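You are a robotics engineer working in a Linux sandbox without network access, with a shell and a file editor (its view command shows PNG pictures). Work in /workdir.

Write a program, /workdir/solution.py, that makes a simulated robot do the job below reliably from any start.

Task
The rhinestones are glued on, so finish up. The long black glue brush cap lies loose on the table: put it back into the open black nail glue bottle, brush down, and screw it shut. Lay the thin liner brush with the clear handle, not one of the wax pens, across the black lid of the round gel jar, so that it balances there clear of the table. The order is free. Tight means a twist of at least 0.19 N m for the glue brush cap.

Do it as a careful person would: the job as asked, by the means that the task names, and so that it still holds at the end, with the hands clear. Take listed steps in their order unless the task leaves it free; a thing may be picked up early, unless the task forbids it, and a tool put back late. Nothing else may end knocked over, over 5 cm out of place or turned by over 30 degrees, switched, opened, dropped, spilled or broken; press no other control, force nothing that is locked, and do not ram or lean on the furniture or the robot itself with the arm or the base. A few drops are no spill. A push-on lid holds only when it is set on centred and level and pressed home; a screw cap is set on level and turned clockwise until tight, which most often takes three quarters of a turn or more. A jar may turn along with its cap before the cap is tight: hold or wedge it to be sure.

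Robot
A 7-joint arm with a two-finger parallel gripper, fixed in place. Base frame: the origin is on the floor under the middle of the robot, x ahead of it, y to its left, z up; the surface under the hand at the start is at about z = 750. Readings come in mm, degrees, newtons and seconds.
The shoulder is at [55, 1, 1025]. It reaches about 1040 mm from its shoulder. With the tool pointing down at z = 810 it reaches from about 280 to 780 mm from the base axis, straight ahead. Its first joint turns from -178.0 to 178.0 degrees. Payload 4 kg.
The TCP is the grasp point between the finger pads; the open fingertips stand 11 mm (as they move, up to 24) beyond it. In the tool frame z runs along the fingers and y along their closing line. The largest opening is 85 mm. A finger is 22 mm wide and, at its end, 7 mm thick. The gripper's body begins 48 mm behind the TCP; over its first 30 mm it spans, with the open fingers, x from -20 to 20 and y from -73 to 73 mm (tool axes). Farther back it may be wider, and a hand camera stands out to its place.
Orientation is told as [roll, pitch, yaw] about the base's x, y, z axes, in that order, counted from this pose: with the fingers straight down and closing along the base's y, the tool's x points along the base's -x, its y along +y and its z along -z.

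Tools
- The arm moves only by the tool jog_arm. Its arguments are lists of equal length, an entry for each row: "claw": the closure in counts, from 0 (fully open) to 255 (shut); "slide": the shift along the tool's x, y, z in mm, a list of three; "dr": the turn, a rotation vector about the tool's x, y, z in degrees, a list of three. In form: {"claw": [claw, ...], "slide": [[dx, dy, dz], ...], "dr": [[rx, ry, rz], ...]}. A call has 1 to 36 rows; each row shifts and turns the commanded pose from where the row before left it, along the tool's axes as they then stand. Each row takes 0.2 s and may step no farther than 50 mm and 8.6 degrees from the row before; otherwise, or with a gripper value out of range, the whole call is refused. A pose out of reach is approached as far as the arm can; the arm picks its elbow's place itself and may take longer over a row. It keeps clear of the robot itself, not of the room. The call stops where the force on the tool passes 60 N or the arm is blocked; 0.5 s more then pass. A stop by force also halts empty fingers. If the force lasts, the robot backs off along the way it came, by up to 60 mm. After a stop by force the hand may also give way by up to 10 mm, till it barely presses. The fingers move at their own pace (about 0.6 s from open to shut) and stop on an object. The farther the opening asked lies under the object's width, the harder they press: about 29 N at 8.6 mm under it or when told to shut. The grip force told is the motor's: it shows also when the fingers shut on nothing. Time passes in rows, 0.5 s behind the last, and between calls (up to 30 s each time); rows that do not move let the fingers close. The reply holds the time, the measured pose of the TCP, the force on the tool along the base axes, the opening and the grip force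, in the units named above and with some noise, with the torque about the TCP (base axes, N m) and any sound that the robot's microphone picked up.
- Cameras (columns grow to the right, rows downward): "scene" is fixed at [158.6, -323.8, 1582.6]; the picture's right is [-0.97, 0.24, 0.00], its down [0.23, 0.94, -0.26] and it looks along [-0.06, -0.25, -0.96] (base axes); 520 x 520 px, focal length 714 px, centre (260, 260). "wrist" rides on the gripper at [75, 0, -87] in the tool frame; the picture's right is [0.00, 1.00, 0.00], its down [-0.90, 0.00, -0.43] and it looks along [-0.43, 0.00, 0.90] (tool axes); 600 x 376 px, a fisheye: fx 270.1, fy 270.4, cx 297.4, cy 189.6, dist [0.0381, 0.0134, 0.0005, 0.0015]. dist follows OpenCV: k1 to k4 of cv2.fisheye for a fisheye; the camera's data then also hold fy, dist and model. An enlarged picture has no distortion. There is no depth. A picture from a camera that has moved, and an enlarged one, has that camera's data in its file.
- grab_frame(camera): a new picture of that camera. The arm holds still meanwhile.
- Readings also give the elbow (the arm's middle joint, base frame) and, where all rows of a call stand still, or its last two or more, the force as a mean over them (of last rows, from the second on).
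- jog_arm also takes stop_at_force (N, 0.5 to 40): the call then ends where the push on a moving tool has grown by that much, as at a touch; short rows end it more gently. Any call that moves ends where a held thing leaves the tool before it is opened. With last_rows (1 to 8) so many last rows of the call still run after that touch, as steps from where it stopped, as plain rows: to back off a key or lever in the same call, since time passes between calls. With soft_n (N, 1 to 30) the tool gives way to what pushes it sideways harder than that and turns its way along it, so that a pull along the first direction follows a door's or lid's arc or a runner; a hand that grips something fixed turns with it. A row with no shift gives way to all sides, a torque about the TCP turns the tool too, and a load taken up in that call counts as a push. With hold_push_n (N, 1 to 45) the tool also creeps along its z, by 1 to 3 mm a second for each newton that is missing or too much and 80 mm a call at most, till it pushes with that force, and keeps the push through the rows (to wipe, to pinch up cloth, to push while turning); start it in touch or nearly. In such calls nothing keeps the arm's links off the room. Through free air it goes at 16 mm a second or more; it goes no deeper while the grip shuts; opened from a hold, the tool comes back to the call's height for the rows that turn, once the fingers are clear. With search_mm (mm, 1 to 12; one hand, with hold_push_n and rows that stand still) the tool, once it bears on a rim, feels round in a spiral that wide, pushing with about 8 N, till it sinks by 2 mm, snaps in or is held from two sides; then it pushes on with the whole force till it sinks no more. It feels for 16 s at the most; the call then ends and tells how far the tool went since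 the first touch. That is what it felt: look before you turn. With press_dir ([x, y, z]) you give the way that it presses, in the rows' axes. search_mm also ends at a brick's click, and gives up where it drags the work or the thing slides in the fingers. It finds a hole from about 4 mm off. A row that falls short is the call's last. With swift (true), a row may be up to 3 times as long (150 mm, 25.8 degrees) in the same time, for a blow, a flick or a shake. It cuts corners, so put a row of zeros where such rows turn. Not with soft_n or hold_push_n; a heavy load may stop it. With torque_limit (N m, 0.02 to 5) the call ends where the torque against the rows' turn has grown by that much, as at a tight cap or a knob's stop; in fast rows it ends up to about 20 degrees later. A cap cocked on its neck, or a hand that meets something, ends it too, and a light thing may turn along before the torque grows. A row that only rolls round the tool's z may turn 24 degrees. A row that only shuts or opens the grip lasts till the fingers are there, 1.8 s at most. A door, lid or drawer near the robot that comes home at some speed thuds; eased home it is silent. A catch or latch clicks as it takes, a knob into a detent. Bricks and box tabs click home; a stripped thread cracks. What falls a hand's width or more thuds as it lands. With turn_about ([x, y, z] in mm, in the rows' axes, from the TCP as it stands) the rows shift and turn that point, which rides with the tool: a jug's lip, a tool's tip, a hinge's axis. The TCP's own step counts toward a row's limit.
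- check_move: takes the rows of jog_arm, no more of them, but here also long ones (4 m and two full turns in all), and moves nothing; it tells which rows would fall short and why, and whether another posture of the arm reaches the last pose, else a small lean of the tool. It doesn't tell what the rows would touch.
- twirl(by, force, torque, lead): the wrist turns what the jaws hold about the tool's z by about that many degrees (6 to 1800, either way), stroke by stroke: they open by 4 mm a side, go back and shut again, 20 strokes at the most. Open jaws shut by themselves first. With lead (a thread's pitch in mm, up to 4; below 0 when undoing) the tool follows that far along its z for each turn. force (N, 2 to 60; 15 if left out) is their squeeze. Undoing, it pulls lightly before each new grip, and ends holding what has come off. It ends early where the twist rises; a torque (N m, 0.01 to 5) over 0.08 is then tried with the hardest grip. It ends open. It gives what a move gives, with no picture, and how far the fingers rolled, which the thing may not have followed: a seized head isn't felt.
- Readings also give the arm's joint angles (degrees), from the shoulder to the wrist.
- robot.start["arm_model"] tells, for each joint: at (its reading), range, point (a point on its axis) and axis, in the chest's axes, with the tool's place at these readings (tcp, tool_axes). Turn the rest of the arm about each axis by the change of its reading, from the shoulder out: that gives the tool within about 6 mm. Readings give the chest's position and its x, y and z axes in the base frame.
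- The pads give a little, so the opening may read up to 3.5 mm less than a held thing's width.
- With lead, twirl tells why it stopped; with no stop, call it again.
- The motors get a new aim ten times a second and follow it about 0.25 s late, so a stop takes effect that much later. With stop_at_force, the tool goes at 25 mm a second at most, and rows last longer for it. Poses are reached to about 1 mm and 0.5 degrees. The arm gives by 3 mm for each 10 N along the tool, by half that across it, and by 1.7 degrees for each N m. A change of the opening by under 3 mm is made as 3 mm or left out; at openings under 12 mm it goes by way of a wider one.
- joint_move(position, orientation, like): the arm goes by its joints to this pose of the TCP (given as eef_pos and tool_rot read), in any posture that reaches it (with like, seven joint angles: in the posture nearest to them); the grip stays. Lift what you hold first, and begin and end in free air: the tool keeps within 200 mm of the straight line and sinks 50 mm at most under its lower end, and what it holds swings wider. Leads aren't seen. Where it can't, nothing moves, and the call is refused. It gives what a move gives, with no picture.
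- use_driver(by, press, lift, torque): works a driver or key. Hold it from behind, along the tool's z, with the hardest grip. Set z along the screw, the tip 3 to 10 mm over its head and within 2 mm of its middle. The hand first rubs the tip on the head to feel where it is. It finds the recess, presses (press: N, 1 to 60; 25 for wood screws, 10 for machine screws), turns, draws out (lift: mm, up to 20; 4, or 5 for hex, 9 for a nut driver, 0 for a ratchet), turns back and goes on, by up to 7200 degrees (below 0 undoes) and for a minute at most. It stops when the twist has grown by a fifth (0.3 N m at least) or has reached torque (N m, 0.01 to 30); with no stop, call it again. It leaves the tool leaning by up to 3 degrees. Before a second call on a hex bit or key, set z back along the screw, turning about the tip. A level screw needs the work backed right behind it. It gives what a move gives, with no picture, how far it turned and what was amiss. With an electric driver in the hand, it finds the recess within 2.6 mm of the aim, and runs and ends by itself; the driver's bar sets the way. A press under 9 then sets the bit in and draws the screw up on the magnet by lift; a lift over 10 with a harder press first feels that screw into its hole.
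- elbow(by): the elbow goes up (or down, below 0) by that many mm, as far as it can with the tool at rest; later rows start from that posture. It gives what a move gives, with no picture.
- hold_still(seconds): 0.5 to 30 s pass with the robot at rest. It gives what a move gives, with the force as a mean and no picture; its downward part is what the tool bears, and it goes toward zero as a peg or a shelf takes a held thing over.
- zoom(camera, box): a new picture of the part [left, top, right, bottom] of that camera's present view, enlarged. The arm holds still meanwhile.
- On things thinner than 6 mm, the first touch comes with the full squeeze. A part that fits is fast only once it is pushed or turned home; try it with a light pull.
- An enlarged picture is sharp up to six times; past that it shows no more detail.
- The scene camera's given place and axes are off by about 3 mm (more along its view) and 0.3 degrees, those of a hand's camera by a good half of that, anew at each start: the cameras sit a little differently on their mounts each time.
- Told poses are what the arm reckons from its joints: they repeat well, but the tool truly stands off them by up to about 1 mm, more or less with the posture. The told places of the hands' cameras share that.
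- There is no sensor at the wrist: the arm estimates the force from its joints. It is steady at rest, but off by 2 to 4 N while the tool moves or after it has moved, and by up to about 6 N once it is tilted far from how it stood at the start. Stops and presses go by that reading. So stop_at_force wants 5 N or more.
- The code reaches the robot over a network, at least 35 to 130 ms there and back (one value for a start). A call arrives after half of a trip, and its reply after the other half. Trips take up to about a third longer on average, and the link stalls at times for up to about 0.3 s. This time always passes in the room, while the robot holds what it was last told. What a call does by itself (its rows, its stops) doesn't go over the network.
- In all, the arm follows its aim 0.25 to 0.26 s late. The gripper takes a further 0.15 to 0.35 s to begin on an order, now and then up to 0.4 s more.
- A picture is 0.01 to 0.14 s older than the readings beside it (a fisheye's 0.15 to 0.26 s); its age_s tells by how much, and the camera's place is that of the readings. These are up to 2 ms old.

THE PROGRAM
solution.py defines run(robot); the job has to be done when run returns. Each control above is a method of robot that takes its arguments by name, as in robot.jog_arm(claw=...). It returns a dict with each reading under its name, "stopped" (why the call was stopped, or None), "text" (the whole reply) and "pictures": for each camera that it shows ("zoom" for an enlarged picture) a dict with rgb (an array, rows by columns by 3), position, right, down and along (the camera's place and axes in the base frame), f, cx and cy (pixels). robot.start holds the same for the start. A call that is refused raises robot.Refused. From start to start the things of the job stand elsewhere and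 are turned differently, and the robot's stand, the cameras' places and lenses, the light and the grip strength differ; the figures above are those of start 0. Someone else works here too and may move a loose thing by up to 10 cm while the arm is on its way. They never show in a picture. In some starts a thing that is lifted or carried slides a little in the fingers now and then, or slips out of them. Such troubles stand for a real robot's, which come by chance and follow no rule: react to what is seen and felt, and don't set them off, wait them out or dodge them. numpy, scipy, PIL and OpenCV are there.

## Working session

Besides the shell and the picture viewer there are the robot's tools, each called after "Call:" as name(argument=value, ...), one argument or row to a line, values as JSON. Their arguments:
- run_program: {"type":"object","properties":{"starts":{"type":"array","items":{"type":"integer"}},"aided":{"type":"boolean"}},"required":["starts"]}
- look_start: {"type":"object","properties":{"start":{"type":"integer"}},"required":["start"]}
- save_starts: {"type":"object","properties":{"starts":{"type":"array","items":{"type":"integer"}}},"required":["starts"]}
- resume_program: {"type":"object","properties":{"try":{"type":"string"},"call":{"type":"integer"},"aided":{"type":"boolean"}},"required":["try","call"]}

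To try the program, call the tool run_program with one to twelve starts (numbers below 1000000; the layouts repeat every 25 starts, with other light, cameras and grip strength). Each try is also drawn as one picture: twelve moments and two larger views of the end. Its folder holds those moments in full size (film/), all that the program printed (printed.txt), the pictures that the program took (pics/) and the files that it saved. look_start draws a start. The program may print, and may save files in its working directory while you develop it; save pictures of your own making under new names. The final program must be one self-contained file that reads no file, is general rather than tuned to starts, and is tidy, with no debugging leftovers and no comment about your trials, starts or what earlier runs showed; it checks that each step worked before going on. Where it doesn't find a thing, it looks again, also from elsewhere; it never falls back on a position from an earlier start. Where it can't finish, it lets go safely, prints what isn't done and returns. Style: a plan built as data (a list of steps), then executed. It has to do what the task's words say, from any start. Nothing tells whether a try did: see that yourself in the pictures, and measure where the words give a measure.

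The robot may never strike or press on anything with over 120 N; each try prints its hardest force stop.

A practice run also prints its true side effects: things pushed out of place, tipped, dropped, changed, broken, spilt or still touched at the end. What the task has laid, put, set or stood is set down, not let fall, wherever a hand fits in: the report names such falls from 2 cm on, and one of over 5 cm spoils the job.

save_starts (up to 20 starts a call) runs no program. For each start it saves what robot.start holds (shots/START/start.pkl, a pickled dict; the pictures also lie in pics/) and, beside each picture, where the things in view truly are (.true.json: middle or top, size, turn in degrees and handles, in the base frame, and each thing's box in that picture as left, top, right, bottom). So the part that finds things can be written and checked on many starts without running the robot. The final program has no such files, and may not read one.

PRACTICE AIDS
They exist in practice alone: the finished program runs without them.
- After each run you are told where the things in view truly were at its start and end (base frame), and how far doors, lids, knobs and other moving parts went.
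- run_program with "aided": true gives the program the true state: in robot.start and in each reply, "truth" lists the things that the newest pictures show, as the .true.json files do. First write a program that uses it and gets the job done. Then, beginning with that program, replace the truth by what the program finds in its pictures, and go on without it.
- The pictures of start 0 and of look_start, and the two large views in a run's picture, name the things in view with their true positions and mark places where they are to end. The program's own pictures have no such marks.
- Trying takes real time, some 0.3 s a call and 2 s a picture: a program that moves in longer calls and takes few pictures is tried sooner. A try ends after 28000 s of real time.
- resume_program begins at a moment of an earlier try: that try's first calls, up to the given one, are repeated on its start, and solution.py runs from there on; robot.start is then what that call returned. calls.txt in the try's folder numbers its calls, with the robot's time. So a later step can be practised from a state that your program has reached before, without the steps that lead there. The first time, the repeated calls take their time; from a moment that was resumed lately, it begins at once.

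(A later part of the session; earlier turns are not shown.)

Call:
run_program(
  starts=[4,5,18,19,21],
  aided=true,
)

```text
start 4: the program ran to its end; ended at 322 s after 187 calls; force stops 0; side effects: none; picture: runs/033_start4/film.png
truly, at the start (base frame, mm): nail glue bottle middle [327.0, -387.0, 778.0], turned -45.0 degrees; liner brush middle [463.0, -349.0, 755.0], turned -22.0 degrees; gel jar lid middle [503.0, -410.0, 789.0], turned 45.0 degrees; primer brush cap middle [394.0, -360.0, 787.0], turned 53.0 degrees; glue brush cap middle [564.0, -239.0, 759.0], turned 45.0 degrees; pearl wax pen middle [551.0, -128.0, 755.0], turned -22.0 degrees; primer bottle middle [394.0, -360.0, 774.0], turned 53.0 degrees; builder gel jar middle [503.0, -410.0, 770.0], turned 45.0 degrees; cotton swab middle [359.0, -329.0, 752.0], turned 147.0 degrees; blue wax pen middle [381.0, -373.0, 756.0], turned 142.0 degrees; coiled cord middle [365.0, -208.0, 678.0]; quilted arm rest middle [677.0, -443.0, 772.0]; paper towel middle [763.0, -183.0, 751.0], its own corners [[839.0, -159.0, 750.0], [839.0, -159.0, 751.0], [791.0, -258.0, 751.0], [791.0, -258.0, 750.0]], 53% lying open; nail drill handpiece middle [680.0, 23.0, 766.0], turned 45.0 degrees; handpiece cradle middle [682.0, 25.0, 761.0], turned 45.0 degrees; drill power switch middle [256.0, -513.0, 822.0], turned to -13.0 degrees (shut -13.0, open 13.0)
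truly, at the end (base frame, mm): nail glue bottle middle [327.0, -390.0, 778.0], turned 17.0 degrees; liner brush middle [507.0, -407.0, 800.0], turned 38.0 degrees; gel jar lid middle [503.0, -410.0, 789.0], turned 45.0 degrees; primer brush cap middle [394.0, -360.0, 787.0], turned 53.0 degrees; builder gel jar middle [503.0, -410.0, 770.0], turned 45.0 degrees; glue brush cap middle [327.0, -390.0, 803.0], turned 38.0 degrees; primer bottle middle [394.0, -360.0, 774.0], turned 53.0 degrees; blue wax pen middle [381.0, -373.0, 756.0], turned 142.0 degrees; cotton swab middle [359.0, -329.0, 752.0], turned 147.0 degrees; quilted arm rest middle [677.0, -443.0, 772.0]; drill power switch middle [256.0, -513.0, 822.0], turned to -13.0 degrees (shut -13.0, open 13.0); direction slider middle [221.0, -490.0, 825.0], slid to 0.0 (shut 0.0, open 14.0); speed dial middle [212.0, -554.0, 826.0], turned to 0.0 degrees (shut 0.0, open 270.0); nail drill control box middle [216.0, -527.0, 785.0], turned 45.0 degrees; gel curing lamp middle [421.0, -746.0, 800.0], turned 45.0 degrees; pearl wax pen middle [551.0, -128.0, 755.0], turned -22.0 degrees
truly, parts that move: drill power switch turns from -13 (shut) to 13 (open) degrees: -13 at the start, -13 to -13 on the way, -13 at the end; direction slider slides from 0 (shut) to 14 (open) mm: 0 at the start, 0 to 0 on the way, 0 at the end; speed dial turns from 0 (shut) to 270 (open) degrees: 0 at the start, 0 to 0 on the way, 0 at the end; ninety second button slides from 0 (shut) to 2 (open) mm: -0 at the start, -0 to -0 on the way, -0 at the end; dust collector switch turns from -13 (shut) to 13 (open) degrees: -13 at the start, -13 to -13 on the way, -13 at the end; sanding band turns from 0 (shut) to 360 (open) degrees: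 -0 at the start, -0 to -0 on the way, -0 at the end
187 Done.
187 cpu 26 calls 187

start 5: the program ran to its end; ended at 317 s after 199 calls; force stops 0; side effects: none; picture: runs/033_start5/film.png
truly, at the start (base frame, mm): nail glue bottle middle [656.0, -327.0, 778.0], turned 91.0 degrees; liner brush middle [427.0, -471.0, 755.0], turned 164.0 degrees; gel jar lid middle [574.0, -410.0, 789.0], turned 45.0 degrees; direction slider middle [292.0, -490.0, 825.0], slid to 0.0 (shut 0.0, open 14.0); drill power switch middle [326.0, -513.0, 822.0], turned to -13.0 degrees (shut -13.0, open 13.0); speed dial middle [283.0, -554.0, 826.0], turned to 0.0 degrees (shut 0.0, open 270.0); primer brush cap middle [465.0, -360.0, 787.0], turned 53.0 degrees; nail drill control box middle [286.0, -527.0, 785.0], turned 45.0 degrees; cotton swab middle [429.0, -329.0, 752.0], turned 147.0 degrees; primer bottle middle [465.0, -360.0, 774.0], turned 53.0 degrees; blue wax pen middle [452.0, -373.0, 756.0], turned 142.0 degrees; builder gel jar middle [574.0, -410.0, 770.0], turned 45.0 degrees; coiled cord middle [436.0, -208.0, 678.0]
truly, at the end (base frame, mm): nail glue bottle middle [661.0, -328.0, 778.0], turned 147.0 degrees; liner brush middle [571.0, -412.0, 800.0], turned -150.0 degrees; gel jar lid middle [574.0, -410.0, 789.0], turned 45.0 degrees; primer brush cap middle [465.0, -360.0, 787.0], turned 53.0 degrees; builder gel jar middle [574.0, -410.0, 770.0], turned 45.0 degrees; glue brush cap middle [661.0, -328.0, 803.0], turned 127.0 degrees; primer bottle middle [465.0, -360.0, 774.0], turned 53.0 degrees; blue wax pen middle [452.0, -373.0, 756.0], turned 142.0 degrees; cotton swab middle [429.0, -329.0, 752.0], turned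 147.0 degrees; quilted arm rest middle [748.0, -443.0, 772.0]; drill power switch middle [326.0, -513.0, 822.0], turned to -13.0 degrees (shut -13.0, open 13.0); direction slider middle [292.0, -490.0, 825.0], slid to 0.0 (shut 0.0, open 14.0); speed dial middle [283.0, -554.0, 826.0], turned to 0.0 degrees (shut 0.0, open 270.0); nail drill control box middle [286.0, -527.0, 785.0], turned 45.0 degrees; ninety second button middle [559.0, -757.0, 850.0], slid to -0.0 (shut 0.0, open 2.0); gel curing lamp middle [491.0, -746.0, 800.0], turned 45.0 degrees
truly, parts that move: direction slider slides from 0 (shut) to 14 (open) mm: 0 at the start, 0 to 0 on the way, 0 at the end; drill power switch turns from -13 (shut) to 13 (open) degrees: -13 at the start, -13 to -13 on the way, -13 at the end; speed dial turns from 0 (shut) to 270 (open) degrees: 0 at the start, 0 to 0 on the way, 0 at the end; ninety second button slides from 0 (shut) to 2 (open) mm: -0 at the start, -0 to -0 on the way, -0 at the end; sixty second button slides from 0 (shut) to 2 (open) mm: -0 at the start, -0 to -0 on the way, -0 at the end; thirty second button slides from 0 (shut) to 2 (open) mm: -0 at the start, -0 to -0 on the way, -0 at the end; sanding band turns from 0 (shut) to 360 (open) degrees: -0 at the start, -0 to -0 on the way, -0 at the end
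199 Done.
199 cpu 27 calls 199

start 18: the program ran to its end; ended at 343 s after 201 calls; force stops 0; side effects: none; picture: runs/033_start18/film.png
truly, at the start (base frame, mm): nail glue bottle middle [602.0, -217.0, 778.0], turned 114.0 degrees; liner brush middle [375.0, -455.0, 755.0], turned 127.0 degrees; gel jar lid middle [503.0, -410.0, 789.0], turned 45.0 degrees; primer brush cap middle [394.0, -360.0, 787.0], turned 53.0 degrees; primer bottle middle [394.0, -360.0, 774.0], turned 53.0 degrees; blue wax pen middle [381.0, -373.0, 756.0], turned 142.0 degrees; cotton swab middle [358.0, -329.0, 752.0], turned 147.0 degrees; drill power switch middle [255.0, -513.0, 822.0], turned to -13.0 degrees (shut -13.0, open 13.0); direction slider middle [221.0, -490.0, 825.0], slid to 0.0 (shut 0.0, open 14.0); builder gel jar middle [503.0, -410.0, 770.0], turned 45.0 degrees; speed dial middle [212.0, -554.0, 826.0], turned to 0.0 degrees (shut 0.0, open 270.0); nail drill control box middle [216.0, -527.0, 785.0], turned 45.0 degrees; glue brush cap middle [564.0, -239.0, 759.0], turned 45.0 degrees; coiled cord middle [365.0, -208.0, 678.0]; pearl wax pen middle [551.0, -128.0, 755.0], turned -22.0 degrees; quilted arm rest middle [677.0, -443.0, 772.0]
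truly, at the end (base frame, mm): nail glue bottle middle [603.0, -216.0, 778.0], turned 175.0 degrees; liner brush middle [506.0, -408.0, 800.0], turned 37.0 degrees; gel jar lid middle [503.0, -410.0, 789.0], turned 45.0 degrees; primer brush cap middle [394.0, -360.0, 787.0], turned 53.0 degrees; builder gel jar middle [503.0, -410.0, 770.0], turned 45.0 degrees; primer bottle middle [394.0, -360.0, 774.0], turned 53.0 degrees; blue wax pen middle [381.0, -373.0, 756.0], turned 142.0 degrees; cotton swab middle [358.0, -329.0, 752.0], turned 147.0 degrees; quilted arm rest middle [677.0, -443.0, 772.0]; drill power switch middle [255.0, -513.0, 822.0], turned to -13.0 degrees (shut -13.0, open 13.0); glue brush cap middle [603.0, -216.0, 803.0], turned -174.0 degrees; direction slider middle [221.0, -490.0, 825.0], slid to 0.0 (shut 0.0, open 14.0); nail drill control box middle [216.0, -527.0, 785.0], turned 45.0 degrees; gel curing lamp middle [421.0, -746.0, 800.0], turned 45.0 degrees; pearl wax pen middle [551.0, -128.0, 755.0], turned -22.0 degrees; coiled cord middle [365.0, -208.0, 678.0]
truly, parts that move: drill power switch turns from -13 (shut) to 13 (open) degrees: -13 at the start, -13 to -13 on the way, -13 at the end; direction slider slides from 0 (shut) to 14 (open) mm: 0 at the start, 0 to 0 on the way, 0 at the end; speed dial turns from 0 (shut) to 270 (open) degrees: 0 at the start, 0 to 0 on the way, 0 at the end; ninety second button slides from 0 (shut) to 2 (open) mm: -0 at the start, -0 to -0 on the way, -0 at the end; sixty second button slides from 0 (shut) to 2 (open) mm: -0 at the start, -0 to -0 on the way, -0 at the end; thirty second button slides from 0 (shut) to 2 (open) mm: -0 at the start, -0 to -0 on the way, -0 at the end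; dust collector switch turns from -13 (shut) to 13 (open) degrees: -13 at the start, -13 to -13 on the way, -13 at the end; sanding band turns from 0 (shut) to 360 (open) degrees: -0 at the start, -0 to -0 on the way, -0 at the end
201 Done.
201 cpu 26 calls 201

start 19: the program ran to its end; ended at 402 s after 243 calls; force stops 0; side effects: none; picture: runs/033_start19/film.png
truly, at the start (base frame, mm): nail glue bottle middle [194.0, -645.0, 778.0], turned -15.0 degrees; liner brush middle [77.0, -580.0, 755.0], turned -100.0 degrees; gel jar lid middle [16.0, -646.0, 789.0], turned 0.0 degrees; primer brush cap middle [-25.0, -533.0, 787.0], turned 8.0 degrees; primer bottle middle [-25.0, -533.0, 774.0], turned 8.0 degrees; cotton swab middle [-29.0, -486.0, 752.0], turned 102.0 degrees; blue wax pen middle [-44.0, -533.0, 756.0], turned 97.0 degrees; builder gel jar middle [16.0, -646.0, 770.0], turned 0.0 degrees; direction slider middle [-240.0, -503.0, 825.0], slid to 0.0 (shut 0.0, open 14.0); drill power switch middle [-232.0, -543.0, 822.0], turned to -13.0 degrees (shut -13.0, open 13.0); glue brush cap middle [180.0, -567.0, 759.0], turned 0.0 degrees; coiled cord middle [61.0, -405.0, 678.0]; pearl wax pen middle [249.0, -480.0, 755.0], turned -67.0 degrees; speed dial middle [-291.0, -542.0, 826.0], turned to 0.0 degrees (shut 0.0, open 270.0); nail drill control box middle [-270.0, -525.0, 785.0], turned 0.0 degrees; quilted arm rest middle [116.0, -792.0, 772.0]
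truly, at the end (base frame, mm): nail glue bottle middle [188.0, -647.0, 778.0], turned 111.0 degrees; liner brush middle [10.0, -645.0, 800.0], turned 170.0 degrees; gel jar lid middle [16.0, -646.0, 789.0], turned 0.0 degrees; builder gel jar middle [16.0, -646.0, 770.0], turned 0.0 degrees; primer brush cap middle [-25.0, -533.0, 787.0], turned 8.0 degrees; primer bottle middle [-25.0, -533.0, 774.0], turned 8.0 degrees; blue wax pen middle [-44.0, -533.0, 756.0], turned 97.0 degrees; glue brush cap middle [188.0, -647.0, 803.0], turned 149.0 degrees; quilted arm rest middle [116.0, -792.0, 772.0]; cotton swab middle [-29.0, -486.0, 752.0], turned 102.0 degrees; drill power switch middle [-232.0, -543.0, 822.0], turned to -13.0 degrees (shut -13.0, open 13.0); direction slider middle [-240.0, -503.0, 825.0], slid to 0.0 (shut 0.0, open 14.0); speed dial middle [-291.0, -542.0, 826.0], turned to 0.0 degrees (shut 0.0, open 270.0); nail drill control box middle [-270.0, -525.0, 785.0], turned 0.0 degrees; gel curing lamp middle [-280.0, -825.0, 800.0], turned 0.0 degrees; pearl wax pen middle [249.0, -480.0, 755.0], turned -67.0 degrees
truly, parts that move: direction slider slides from 0 (shut) to 14 (open) mm: 0 at the start, 0 to 0 on the way, 0 at the end; drill power switch turns from -13 (shut) to 13 (open) degrees: -13 at the start, -13 to -13 on the way, -13 at the end; speed dial turns from 0 (shut) to 270 (open) degrees: 0 at the start, 0 to 0 on the way, 0 at the end; dust collector switch turns from -13 (shut) to 13 (open) degrees: -13 at the start, -13 to -13 on the way, -13 at the end; sanding band turns from 0 (shut) to 360 (open) degrees: -0 at the start, -0 to -0 on the way, -0 at the end
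151 tighten the cap: the cap is not tight
243 Done.
243 cpu 28 calls 243

start 21: the program ran to its end; ended at 361 s after 212 calls; force stops 0; side effects: none; picture: runs/033_start21/film.png
truly, at the start (base frame, mm): nail glue bottle middle [189.0, -615.0, 778.0], turned -89.0 degrees; liner brush middle [81.0, -574.0, 755.0], turned -67.0 degrees; gel jar lid middle [66.0, -646.0, 789.0], turned 0.0 degrees; pearl wax pen middle [299.0, -480.0, 755.0], turned -67.0 degrees; glue brush cap middle [230.0, -567.0, 759.0], turned 0.0 degrees; primer brush cap middle [25.0, -533.0, 787.0], turned 8.0 degrees; nail drill handpiece middle [497.0, -465.0, 766.0], turned 0.0 degrees; handpiece cradle middle [500.0, -465.0, 761.0], turned 0.0 degrees; primer bottle middle [25.0, -533.0, 774.0], turned 8.0 degrees; cotton swab middle [21.0, -486.0, 752.0], turned 102.0 degrees; coiled cord middle [111.0, -405.0, 678.0]; blue wax pen middle [6.0, -533.0, 756.0], turned 97.0 degrees
truly, at the end (base frame, mm): nail glue bottle middle [165.0, -593.0, 778.0], turned -28.0 degrees; liner brush middle [68.0, -646.0, 800.0], turned -7.0 degrees; gel jar lid middle [66.0, -646.0, 789.0], turned 0.0 degrees; primer brush cap middle [25.0, -533.0, 787.0], turned 8.0 degrees; builder gel jar middle [66.0, -646.0, 770.0], turned 0.0 degrees; glue brush cap middle [165.0, -593.0, 803.0], turned 51.0 degrees; primer bottle middle [25.0, -533.0, 774.0], turned 8.0 degrees; blue wax pen middle [6.0, -533.0, 756.0], turned 97.0 degrees; cotton swab middle [21.0, -486.0, 752.0], turned 102.0 degrees; quilted arm rest middle [166.0, -792.0, 772.0]; drill power switch middle [-182.0, -543.0, 822.0], turned to -13.0 degrees (shut -13.0, open 13.0); direction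 slider middle [-190.0, -503.0, 825.0], slid to 0.0 (shut 0.0, open 14.0); nail drill control box middle [-220.0, -525.0, 785.0], turned 0.0 degrees; gel curing lamp middle [-230.0, -825.0, 800.0], turned 0.0 degrees; pearl wax pen middle [299.0, -480.0, 755.0], turned -67.0 degrees; coiled cord middle [111.0, -405.0, 678.0]
truly, parts that move: drill power switch turns from -13 (shut) to 13 (open) degrees: -13 at the start, -13 to -13 on the way, -13 at the end; direction slider slides from 0 (shut) to 14 (open) mm: 0 at the start, 0 to 0 on the way, 0 at the end; speed dial turns from 0 (shut) to 270 (open) degrees: 0 at the start, 0 to 0 on the way, 0 at the end; dust collector switch turns from -13 (shut) to 13 (open) degrees: -13 at the start, -13 to -13 on the way, -13 at the end; sanding band turns from 0 (shut) to 360 (open) degrees: -0 at the start, -0 to -0 on the way, -0 at the end
212 Done.
212 cpu 29 calls 212
```

```bash
cd /workdir; for s in 4 5 18 19 21; do echo "== $s"; grep -E "held|peck|lifted|miss|pressed|tight|in hand|check \[|##|!|cap grip|shift|relay" runs/033_start$s/log.txt | grep -v "torque grew" | cut -c1-135; done
```

```text
== 4
 26 cap grip 13 15.00 5.18 
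 48 held 0.78 1 [-1.19 0.15 0.38] [-1.79 0.29 -2.03] 18.00  C[328, -385, 894]t0 B[327, -387]y-45t0 rel13
 50 held 0.79 1 [-0.15 -0.17 0.10] [-0.18 0.04 -0.02] 18.00  C[327, -387, 861]t1 B[327, -387]y-45t0 rel13
 52 peck [0.00 0.00] 3.04 [-0.25 -1.65] 
 55 lifted -0.78 0.47  C[327, -387, 822]t1 B[327, -387]y-45t0 rel13
 57 held 0.77 1 [-0.66 0.06 0.76] [-0.82 -0.08 0.07] 18.00  C[327, -387, 844]t1 B[327, -387]y-45t0 rel13
 57 miss [0.17 -0.42] 
 59 peck [0 1] -1.68 [0.07 -0.54] 
 62 lifted 6.33 0.49  C[328, -387, 817]t1 B[327, -387]y-45t1 rel13
122 -- tighten the cap 
131 pressed -1.80 43.50 [0.81 -1.04 22.72] 471.57 
136 tight True 1.30 43.40 [0.51 -0.54 23.12] 
176 in hand [0.52 0.15 0.00] 8.90 
187 check [0.28 -0.08 4.50] 
187 ## Done. 
187 ## cpu 26 calls 187 
== 5
 27 cap grip 13 10.00 5.09 
 50 held 0.74 1 [-0.50 0.08 -0.26] [-0.36 -0.09 0.48] 17.90  C[656, -327, 892]t0 B[656, -327]y91t0 rel329
 52 held 0.62 1 [-1.65 0.06 0.36] [-1.34 -0.04 1.96] 17.90  C[656, -327, 858]t0 B[656, -327]y91t0 rel329
 54 peck [0.00 0.00] 4.30 [1.30 -1.21] 
 57 lifted 0.10 0.46  C[658, -328, 821]t0 B[656, -327]y91t0 rel329
 59 held 0.61 9 [-0.83 0.02 0.89] [-0.95 0.03 0.29] 17.90  C[658, -327, 845]t0 B[656, -327]y91t0 rel329
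 59 miss [1.19 -1.23] 
 61 peck [-1 1] -0.90 [0.34 -0.44] 
 64 lifted 5.96 0.32  C[657, -326, 817]t0 B[656, -326]y91t0 rel329
132 -- tighten the cap 
144 pressed -0.60 38.30 [0.83 0.23 23.73] 684.76 
149 tight True 3.40 38.20 [1.03 -0.67 24.43] 
188 in hand [-1.85 0.22 0.00] 9.20 
199 check [0.52 0.17 4.50] 
199 ## Done. 
199 ## cpu 27 calls 199 
== 18
 24 cap grip 13 15.00 11.84 
 47 held 0.78 1 [-2.44 0.23 1.25] [-3.28 0.37 -2.11] 17.90  C[601, -217, 893]t1 B[602, -217]y114t0 rel2
 49 held 0.81 1 [0.01 -0.01 0.10] [0.02 -0.01 0.15] 17.90  C[601, -217, 861]t0 B[602, -217]y114t0 rel2
 51 peck [0.00 0.00] 2.80 [1.77 0.26] 
 54 lifted 1.08 0.59  C[604, -217, 821]t1 B[603, -216]y114t0 rel3
 56 held 0.83 1 [0.13 -0.07 -0.15] [0.16 -0.07 -0.01] 17.90  C[604, -217, 844]t1 B[603, -216]y114t0 rel3
 56 miss [1.49 -0.36] 
 58 peck [-1 0] 2.82 [1.97 0.52] 
 61 lifted 0.26 0.68  C[603, -216, 822]t1 B[603, -217]y114t0 rel3
 63 held 0.83 1 [-0.02 -0.03 0.01] [-0.04 -0.10 -0.07] 17.90  C[603, -216, 844]t1 B[603, -217]y114t0 rel3
 63 miss [0.55 0.43] 
 65 peck [-2 0] -1.40 [0.15 0.64] 
 68 lifted 8.03 0.22  C[602, -216, 817]t1 B[602, -216]y114t1 rel3
132 -- tighten the cap 
144 pressed 0.60 45.90 [0.93 -0.57 22.65] 584.45 
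149 tight True 1.40 46.70 [0.43 -0.67 23.35] 
190 in hand [-0.98 -0.37 -0.00] 8.70 
201 check [-0.97 -1.11 4.50] 
201 ## Done. 
201 ## cpu 26 calls 201 
== 19
 27 cap grip 13 5.00 7.31 
 48 held 0.84 1 [-0.19 -0.24 -1.18] [-0.03 -0.33 0.57] 18.00  C[194, -645, 894]t0 B[194, -645]y-15t0 rel27
 50 held 0.75 1 [0.21 -0.22 -0.02] [0.22 -0.36 0.03] 18.00  C[194, -645, 860]t1 B[194, -645]y-15t0 rel27
 52 peck [0.00 0.00] 0.25 [-0.22 0.06] 
 55 lifted 6.28 0.50  C[194, -645, 817]t1 B[194, -645]y-15t1 rel27
127 -- tighten the cap 
139 pressed -0.50 40.00 [0.80 -0.68 22.82] 659.44 
144 tight True 1.50 39.40 [0.70 -0.38 23.62] 
151 ## tighten the cap: the cap is not tight 
172 -- tighten the cap 
184 pressed 0.50 41.80 [0.06 -1.09 23.11] 660.03 
189 tight True 1.30 39.90 [0.56 -0.59 23.91] 
231 in hand [3.01 -0.24 0.00] 9.30 
243 check [-2.05 -0.10 4.50] 
243 ## Done. 
243 ## cpu 28 calls 243 
== 21
 25 shift [189.49 -614.73 802.00] [166.87 -592.11 802.00] 
 50 cap grip 13 15.00 9.47 
 74 held 0.72 1 [-2.04 0.42 2.74] [-2.60 0.26 0.54] 18.00  C[167, -592, 894]t0 B[166, -592]y-90t0 rel70
 77 held 0.76 1 [0.32 -0.36 -0.49] [0.38 -0.29 -0.25] 18.00  C[167, -592, 863]t1 B[166, -592]y-90t0 rel70
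 79 peck [0.00 0.00] -1.43 [-0.49 -0.18] 
 82 lifted 5.48 0.57  C[166, -591, 817]t1 B[166, -592]y-90t1 rel70
143 -- tighten the cap 
155 pressed 1.40 44.60 [0.01 -0.84 22.93] 602.12 
160 tight True 1.00 44.90 [0.41 -1.34 23.73] 
200 in hand [1.39 -0.17 0.00] 8.80 
212 check [-2.09 0.16 4.50] 
212 ## Done. 
212 ## cpu 29 calls 212 
```

```bash
cd /workdir/dev; ls; wc -l src/*; cat build.sh; cat src/a_head.py src/b_vision.py
```

```text
build.sh
c1.py
data.py
debug.py
e1.py
e10.py
e11.py
e12.py
e2.py
e3.py
e4.py
e5.py
e6.py
e7.py
e8.py
e9.py
ed.py
kin.py
kin_.py
lay.py
lib0.py
list.txt
m.png
mont.py
p1.py
p2.py
p3.py
prof.py
sets.pkl
sheet.py
sheet0.png
sheet1.png
sheet2.png
showd.py
src
t1.py
t10.py
t11.py
t12.py
t2.py
t20.py
t21.py
t22.py
t23.py
t24.py
t25.py
t26.py
t27.py
t3.py
t4.py
t5.py
t6.py
t7.py
t8.py
t9.py
vis.py
x1.py
x2.py
x3.py
x30.py
   99 src/a_head.py
  195 src/b_vision.py
   62 src/c_fit.py
   82 src/d_room.py
  214 src/e_arm.py
  117 src/f_find.py
   97 src/g_handle.py
  332 src/h_cap.py
   65 src/i_liner.py
   79 src/j_plan.py
 1342 total
#!/bin/bash
cd /workdir/dev
if [ "$1" = final ]; then cat src/*.py | grep -v '#D$' > ../solution.py; else cat src/*.py debug.py "$@" > ../solution.py; fi
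python3 -m py_compile ../solution.py && wc -l ../solution.py
"""Screw the brush cap onto the nail glue bottle and lay the liner brush across the gel jar.

The job is the list PLAN near the end of this file. Lengths are in mm, angles in degrees.
"""
from collections import Counter, namedtuple
from functools import partial

import cv2
import numpy as np
from scipy import ndimage
from scipy.spatial.transform import Rotation

TABLE = 750.0
UP = np.array([0.0, 0.0, 1.0])

# The things of the job as turned shapes: (distance along the axis, radius).
BOTTLE = [(0, 12.15), (2, 12.95), (6, 12.8), (10, 11.5), (15, 10.05), (22, 9.45), (31, 10.3),
          (37, 11.1), (40, 11.3), (43, 8.9), (45.5, 6.3), (57, 6.2)]
HANDLE = [(0, 7.0), (1.5, 7.6), (10, 7.3), (25, 7.1), (45, 7.25), (51, 7.7), (54.3, 8.9),
          (55.5, 8.7)]
BRUSH = [(55.5, 1.1), (76, 1.1), (84, 1.4), (91, 2.4), (95, 2.2)]
STICKER = [(0, 6.25), (0.01, 6.25)]
LINER = [(-77, 4.3), (31, 4.1), (32, 3.5), (70, 0.8)]
LINER_OVERHANGS = [(-77, 4.3), (-46, 4.3)], [(38, 3.1), (70, 0.8)]
LINER_CORE = [(-58, 2.2), (28, 2.2)]
JAR = [(0, 29), (30, 29), (32, 25.5), (45, 25.5)]
CAP_LENGTH = 95.0
CAP_RADIUS = 9.0
LINER_RADIUS = 4.5
LID_RING = 17.9         # radius of the ring printed on the jar's lid
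LID = TABLE + 45        # heights: the jar's lid,
MOUTH = TABLE + 57      # the bottle's mouth,
LOOSE = TABLE + 108     # the cap's top when it is set on,
HOME = TABLE + 101      # and when it is screwed home
CAPPED = BOTTLE[:-1] + [(HOME - TABLE - s, r) for s, r in HANDLE[::-1]]

Sighting = namedtuple("Sighting", "at heading score")


class Setback(Exception):
    """A step did not work out."""


# ---------------------------------------------------------------- geometry

def unit(v):
    return np.asarray(v, float) / np.linalg.norm(v)


def level(angle):
    """The level unit vector with this bearing."""
    return np.array([np.cos(np.radians(angle)), np.sin(np.radians(angle)), 0.0])


def bearing(v):
    return np.degrees(np.arctan2(v[1], v[0]))


def wrap(angle):
    return (np.asarray(angle) + 180) % 360 - 180


def turn(vector):
    return Rotation.from_rotvec(np.asarray(vector, float), degrees=True).as_matrix()


def turn_between(a, b):
    """The rotation vector, in the axes of orientation a, that leads to orientation b."""
    return Rotation.from_matrix(a.T @ b).as_rotvec(degrees=True)


def at_height(point, z):
    return np.array([point[0], point[1], z], float)


def tool_frame(along, side):
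    """The tool's axes with the fingers along one direction and the camera toward another."""
    z = unit(along)
    y = unit(np.cross(z, side))
    return np.column_stack([np.cross(y, z), y, z])


def upright(angle):
    """Fingers straight down, with the camera toward this bearing."""
    return tool_frame(-UP, level(angle))


def circle(axis, count):
    """Unit vectors all around an axis."""
    side = unit(np.cross(axis, [0.36, 0.48, 0.8]))
    t = np.linspace(0, 2 * np.pi, count, endpoint=False)[:, None]
    return np.cos(t) * side + np.sin(t) * np.cross(axis, side)


def apart(a, b):
    """Level distance."""
    return np.hypot(a[0] - b[0], a[1] - b[1])


# ---------------------------------------------------------------- pictures

def project(cam, points):
    d = np.asarray(points, float) - cam["position"]
    x, y, z = d @ cam["right"], d @ cam["down"], d @ cam["along"]
    if cam.get("model") == "fisheye":
        r = np.hypot(x, y) + 1e-9
        t = np.arctan2(r, z)
        scale = t * np.polyval([*cam["dist"][::-1], 1], t * t) / r
    else:
        scale = 1 / np.maximum(z, 1e-3)
    return np.stack([cam["cx"] + cam["f"] * scale * x,
                     cam["cy"] + cam.get("fy", cam["f"]) * scale * y], -1)


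def rays(cam, pixels):
    """Directions through pixels of an undistorted picture, of unit length along its view."""
    xy = (np.asarray(pixels, float) - [cam["cx"], cam["cy"]]) / cam["f"]
    return cam["along"] + xy[..., :1] * cam["right"] + xy[..., 1:] * cam["down"]


def inside(cam, pixels):
    height, width = cam["rgb"].shape[:2]
    return ((pixels >= 0) & (pixels <= [width - 1, height - 1])).all(-1)


def sample(image, pixels):
    return cv2.remap(image, pixels.astype(np.float32), None, cv2.INTER_LINEAR,
                     borderMode=cv2.BORDER_REPLICATE)


def channels(rgb):
    """Brightness, redness and yellowness as logarithms: exposure and cast only shift them."""
    r, g, b = np.moveaxis(np.log(rgb.astype(np.float32) + 8), -1, 0)
    return (r + g + b) / 3, r - g, g - b


def disc(radius):
    size = 2 * max(1, round(radius)) + 1
    return cv2.getStructuringElement(cv2.MORPH_ELLIPSE, (size, size))


def silhouette(cam, size, base, axis, profile):
    """The mask of a turned shape in a picture of this size."""
    around = circle(axis, 64)
    rings = [project(cam, base + s * axis + r * around) for s, r in profile]
    mask = np.zeros(size[:2], np.uint8)
    for pair in zip(rings, rings[1:]):
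        hull = cv2.convexHull(np.round(np.clip(np.vstack(pair), -1e4, 1e4) * 16).astype(np.int32))
        cv2.fillConvexPoly(mask, hull, 1, shift=4)
    return mask


class Flat:
    """A picture laid onto a level plane, as if it were taken straight from above."""

    def __init__(self, cam, centre, half, step):
        self.centre, self.step, self.middle = centre, step, int(half / step)
        eye = cam["position"]
        self.cam = dict(position=eye, right=level(0), down=level(-90), along=-UP,
                        f=(eye[2] - centre[2]) / step,
                        cx=self.middle + (eye[0] - centre[0]) / step,
                        cy=self.middle - (eye[1] - centre[1]) / step)
        rows, columns = np.indices((2 * self.middle + 1,) * 2)
        self.points = centre + step * np.stack(
            [columns - self.middle, self.middle - rows, 0 * rows], -1)
        pixels = project(cam, self.points)
        self.seen = inside(cam, pixels)
        blur = 0.4 * step * cam["f"] / np.linalg.norm(centre - eye)
        rgb = cv2.GaussianBlur(cam["rgb"].astype(np.float32), (0, 0), blur)
        self.light, self.red, self.yellow = channels(sample(rgb, pixels))
        self.black = cv2.morphologyEx(np.clip((self.around(self.light) - self.light - 0.3) / 0.6, 0, 1),
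                                      cv2.MORPH_CLOSE, disc(1.5 / step))

    def around(self, channel):
        """The channel with all that is small taken out."""
        every = max(1, round(5 / self.step))
        coarse = ndimage.median_filter(channel[::every, ::every], 17, mode="mirror")
        return cv2.resize(coarse, channel.shape)

    def stencil(self, base, axis, profile):
        """The mask of a shape at the centre, four times finer and then reduced."""
        reach = min(self.middle, int(90 / self.step))
        fine = dict(self.cam, f=4 * self.cam["f"],
                    cx=4 * (self.cam["cx"] - self.middle + reach) + 1.5,
                    cy=4 * (self.cam["cy"] - self.middle + reach) + 1.5)
        size = 2 * reach + 1
        mask = silhouette(fine, (4 * size,) * 2, base, axis, profile)
        return cv2.resize(mask.astype(np.float32), (size, size), interpolation=cv2.INTER_AREA)

    def match(self, channel, stencil, rim, faint):
        """Normalised correlation with a stencil and a rim around it; faint contrast counts less."""
        window = cv2.dilate((stencil > 0.2).astype(np.uint8), disc(rim / self.step))
        left, top, width, height = cv2.boundingRect(window)
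        middle = len(window) // 2
        part = np.s_[min(top, middle):max(top + height, middle + 1),
                     min(left, middle):max(left + width, middle + 1)]
        anchor = (middle - part[1].start, middle - part[0].start)
        window = window[part].astype(np.float32) / window.sum()
        model = stencil[part] - (stencil[part] * window).sum()
        model /= np.sqrt((model ** 2 * window).sum())
        channel = channel - channel.mean()
        product, mean, square = (cv2.filter2D(image, -1, kernel, anchor=anchor) for image, kernel in
                                 ((channel, model * window), (channel, window), (channel ** 2, window)))
        return product / np.sqrt(np.maximum(square - mean ** 2, 0) + faint ** 2)


def like_bottle(flat, _):
    return flat.match(flat.black, flat.stencil(at_height(flat.centre, TABLE), UP, BOTTLE), 4, 0.1)


def like_cap(flat, heading):
    top = flat.centre - 30 * heading
    handle = flat.match(flat.black, flat.stencil(top, heading, HANDLE), 4, 0.1)
    brush = flat.match(flat.light - 2 * flat.yellow, flat.stencil(top, heading, BRUSH), 2.5, 0.1)
    return np.sqrt(np.maximum(handle, 0) * np.maximum(brush, 0))


def like_sticker(flat, _):
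    return flat.match(-flat.red, flat.stencil(flat.centre, UP, STICKER), 2, 0.1)


def like_liner(flat, heading):
    """Less yellow than the wood and, unlike the wax pens, with a dark core between bright edges."""
    shape = flat.match(-flat.yellow, flat.stencil(flat.centre, heading, LINER), 4, 0.02)
    core = flat.match(-flat.light, flat.stencil(flat.centre, heading, LINER_CORE), 1.6, 0.1)
    return shape * (0.6 + 0.4 * core)


def like_laid_liner(flat, heading):
    ends = [flat.match(-flat.yellow, flat.stencil(flat.centre, heading, part), 4, 0.02)
            for part in LINER_OVERHANGS]
    return np.sqrt(np.maximum(ends, 0).prod(0))


def like_jar(flat, _):
    def patch(radius):
        return flat.stencil(flat.centre, UP, [(0, radius), (0.01, radius)])

    lid = flat.match(-flat.yellow, flat.stencil(at_height(flat.centre, TABLE), UP, JAR), 6, 0.02)
    width = max(0.4, flat.step / 2)
    ring = flat.match(flat.light, patch(LID_RING + width) - patch(LID_RING - width), 1.5, 0.03)
    return np.sqrt(np.maximum(lid, 0) * np.maximum(ring, 0))


# For each thing: its matcher, the height of its centre, its reach from there,
# the step in which its heading is searched, and the match that makes sure of it.
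Kind = namedtuple("Kind", "match height size heading_step sure")
KINDS = {"bottle": Kind(like_bottle, TABLE + 30, 45, 360, 0.78),
         "cap": Kind(like_cap, TABLE + CAP_RADIUS, 72, 6, 0.58),
         "sticker": Kind(like_sticker, HOME, 10, 360, 0.6),
         "liner": Kind(like_liner, TABLE + LINER_RADIUS, 85, 4, 0.54),
         "laid liner": Kind(like_laid_liner, LID + LINER_RADIUS, 85, 4, 0.55),
         "jar": Kind(like_jar, LID, 45, 360, 0.42)}


def sightings(cam, name, near, span, step, headings=None, count=1):
    """The best matches for a thing within span of a point and level with it, best first."""
    kind = KINDS[name]
    flat = Flat(cam, near, span + kind.size, step)
    best = np.full(flat.seen.shape, -1.0)
    angles = np.zeros(flat.seen.shape)
    for angle in np.arange(0, 360, kind.heading_step) if headings is None else headings:
        score = kind.match(flat, level(angle))
        angles[score > best] = angle
        best = np.maximum(best, score)
    best[~flat.seen | (np.abs(flat.points - flat.centre).max(-1) > span)] = -1
    found = []
    for _ in range(count):
        peak = np.unravel_index(best.argmax(), best.shape)
        found.append(Sighting(flat.points[peak], level(angles[peak]), best[peak]))
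        best[np.linalg.norm(flat.points - flat.points[peak], axis=-1) < 0.6 * kind.size] = -1
    return found


def sharpen(cam, name, near, span, heading=None):
    """The best match within span of a point, to a fraction of a millimetre."""
    kind = KINDS[name]
    swing = np.arange(-(kind.heading_step % 360), kind.heading_step % 360 + 1)
    if heading is not None:
        headings = bearing(heading) + swing
    elif len(swing) > 1:
        headings = bearing(sightings(cam, name, near, span, 1.0)[0].heading) + np.append(swing, swing + 180)
    else:
        headings = swing
    rough = sightings(cam, name, near, span, 0.7, headings)[0]
    return sightings(cam, name, rough.at, 4, min(0.4, kind.size / 100), bearing(rough.heading) + swing / 2)[0]


def recognise(cam, name, near, span, heading=None, ease=0.0):
    """The thing as a close picture shows it, or None; ease allows for fingers in the view."""
    seen = sharpen(cam, name, near, span, heading)
    return seen if seen.score >= KINDS[name].sure - ease else None
```

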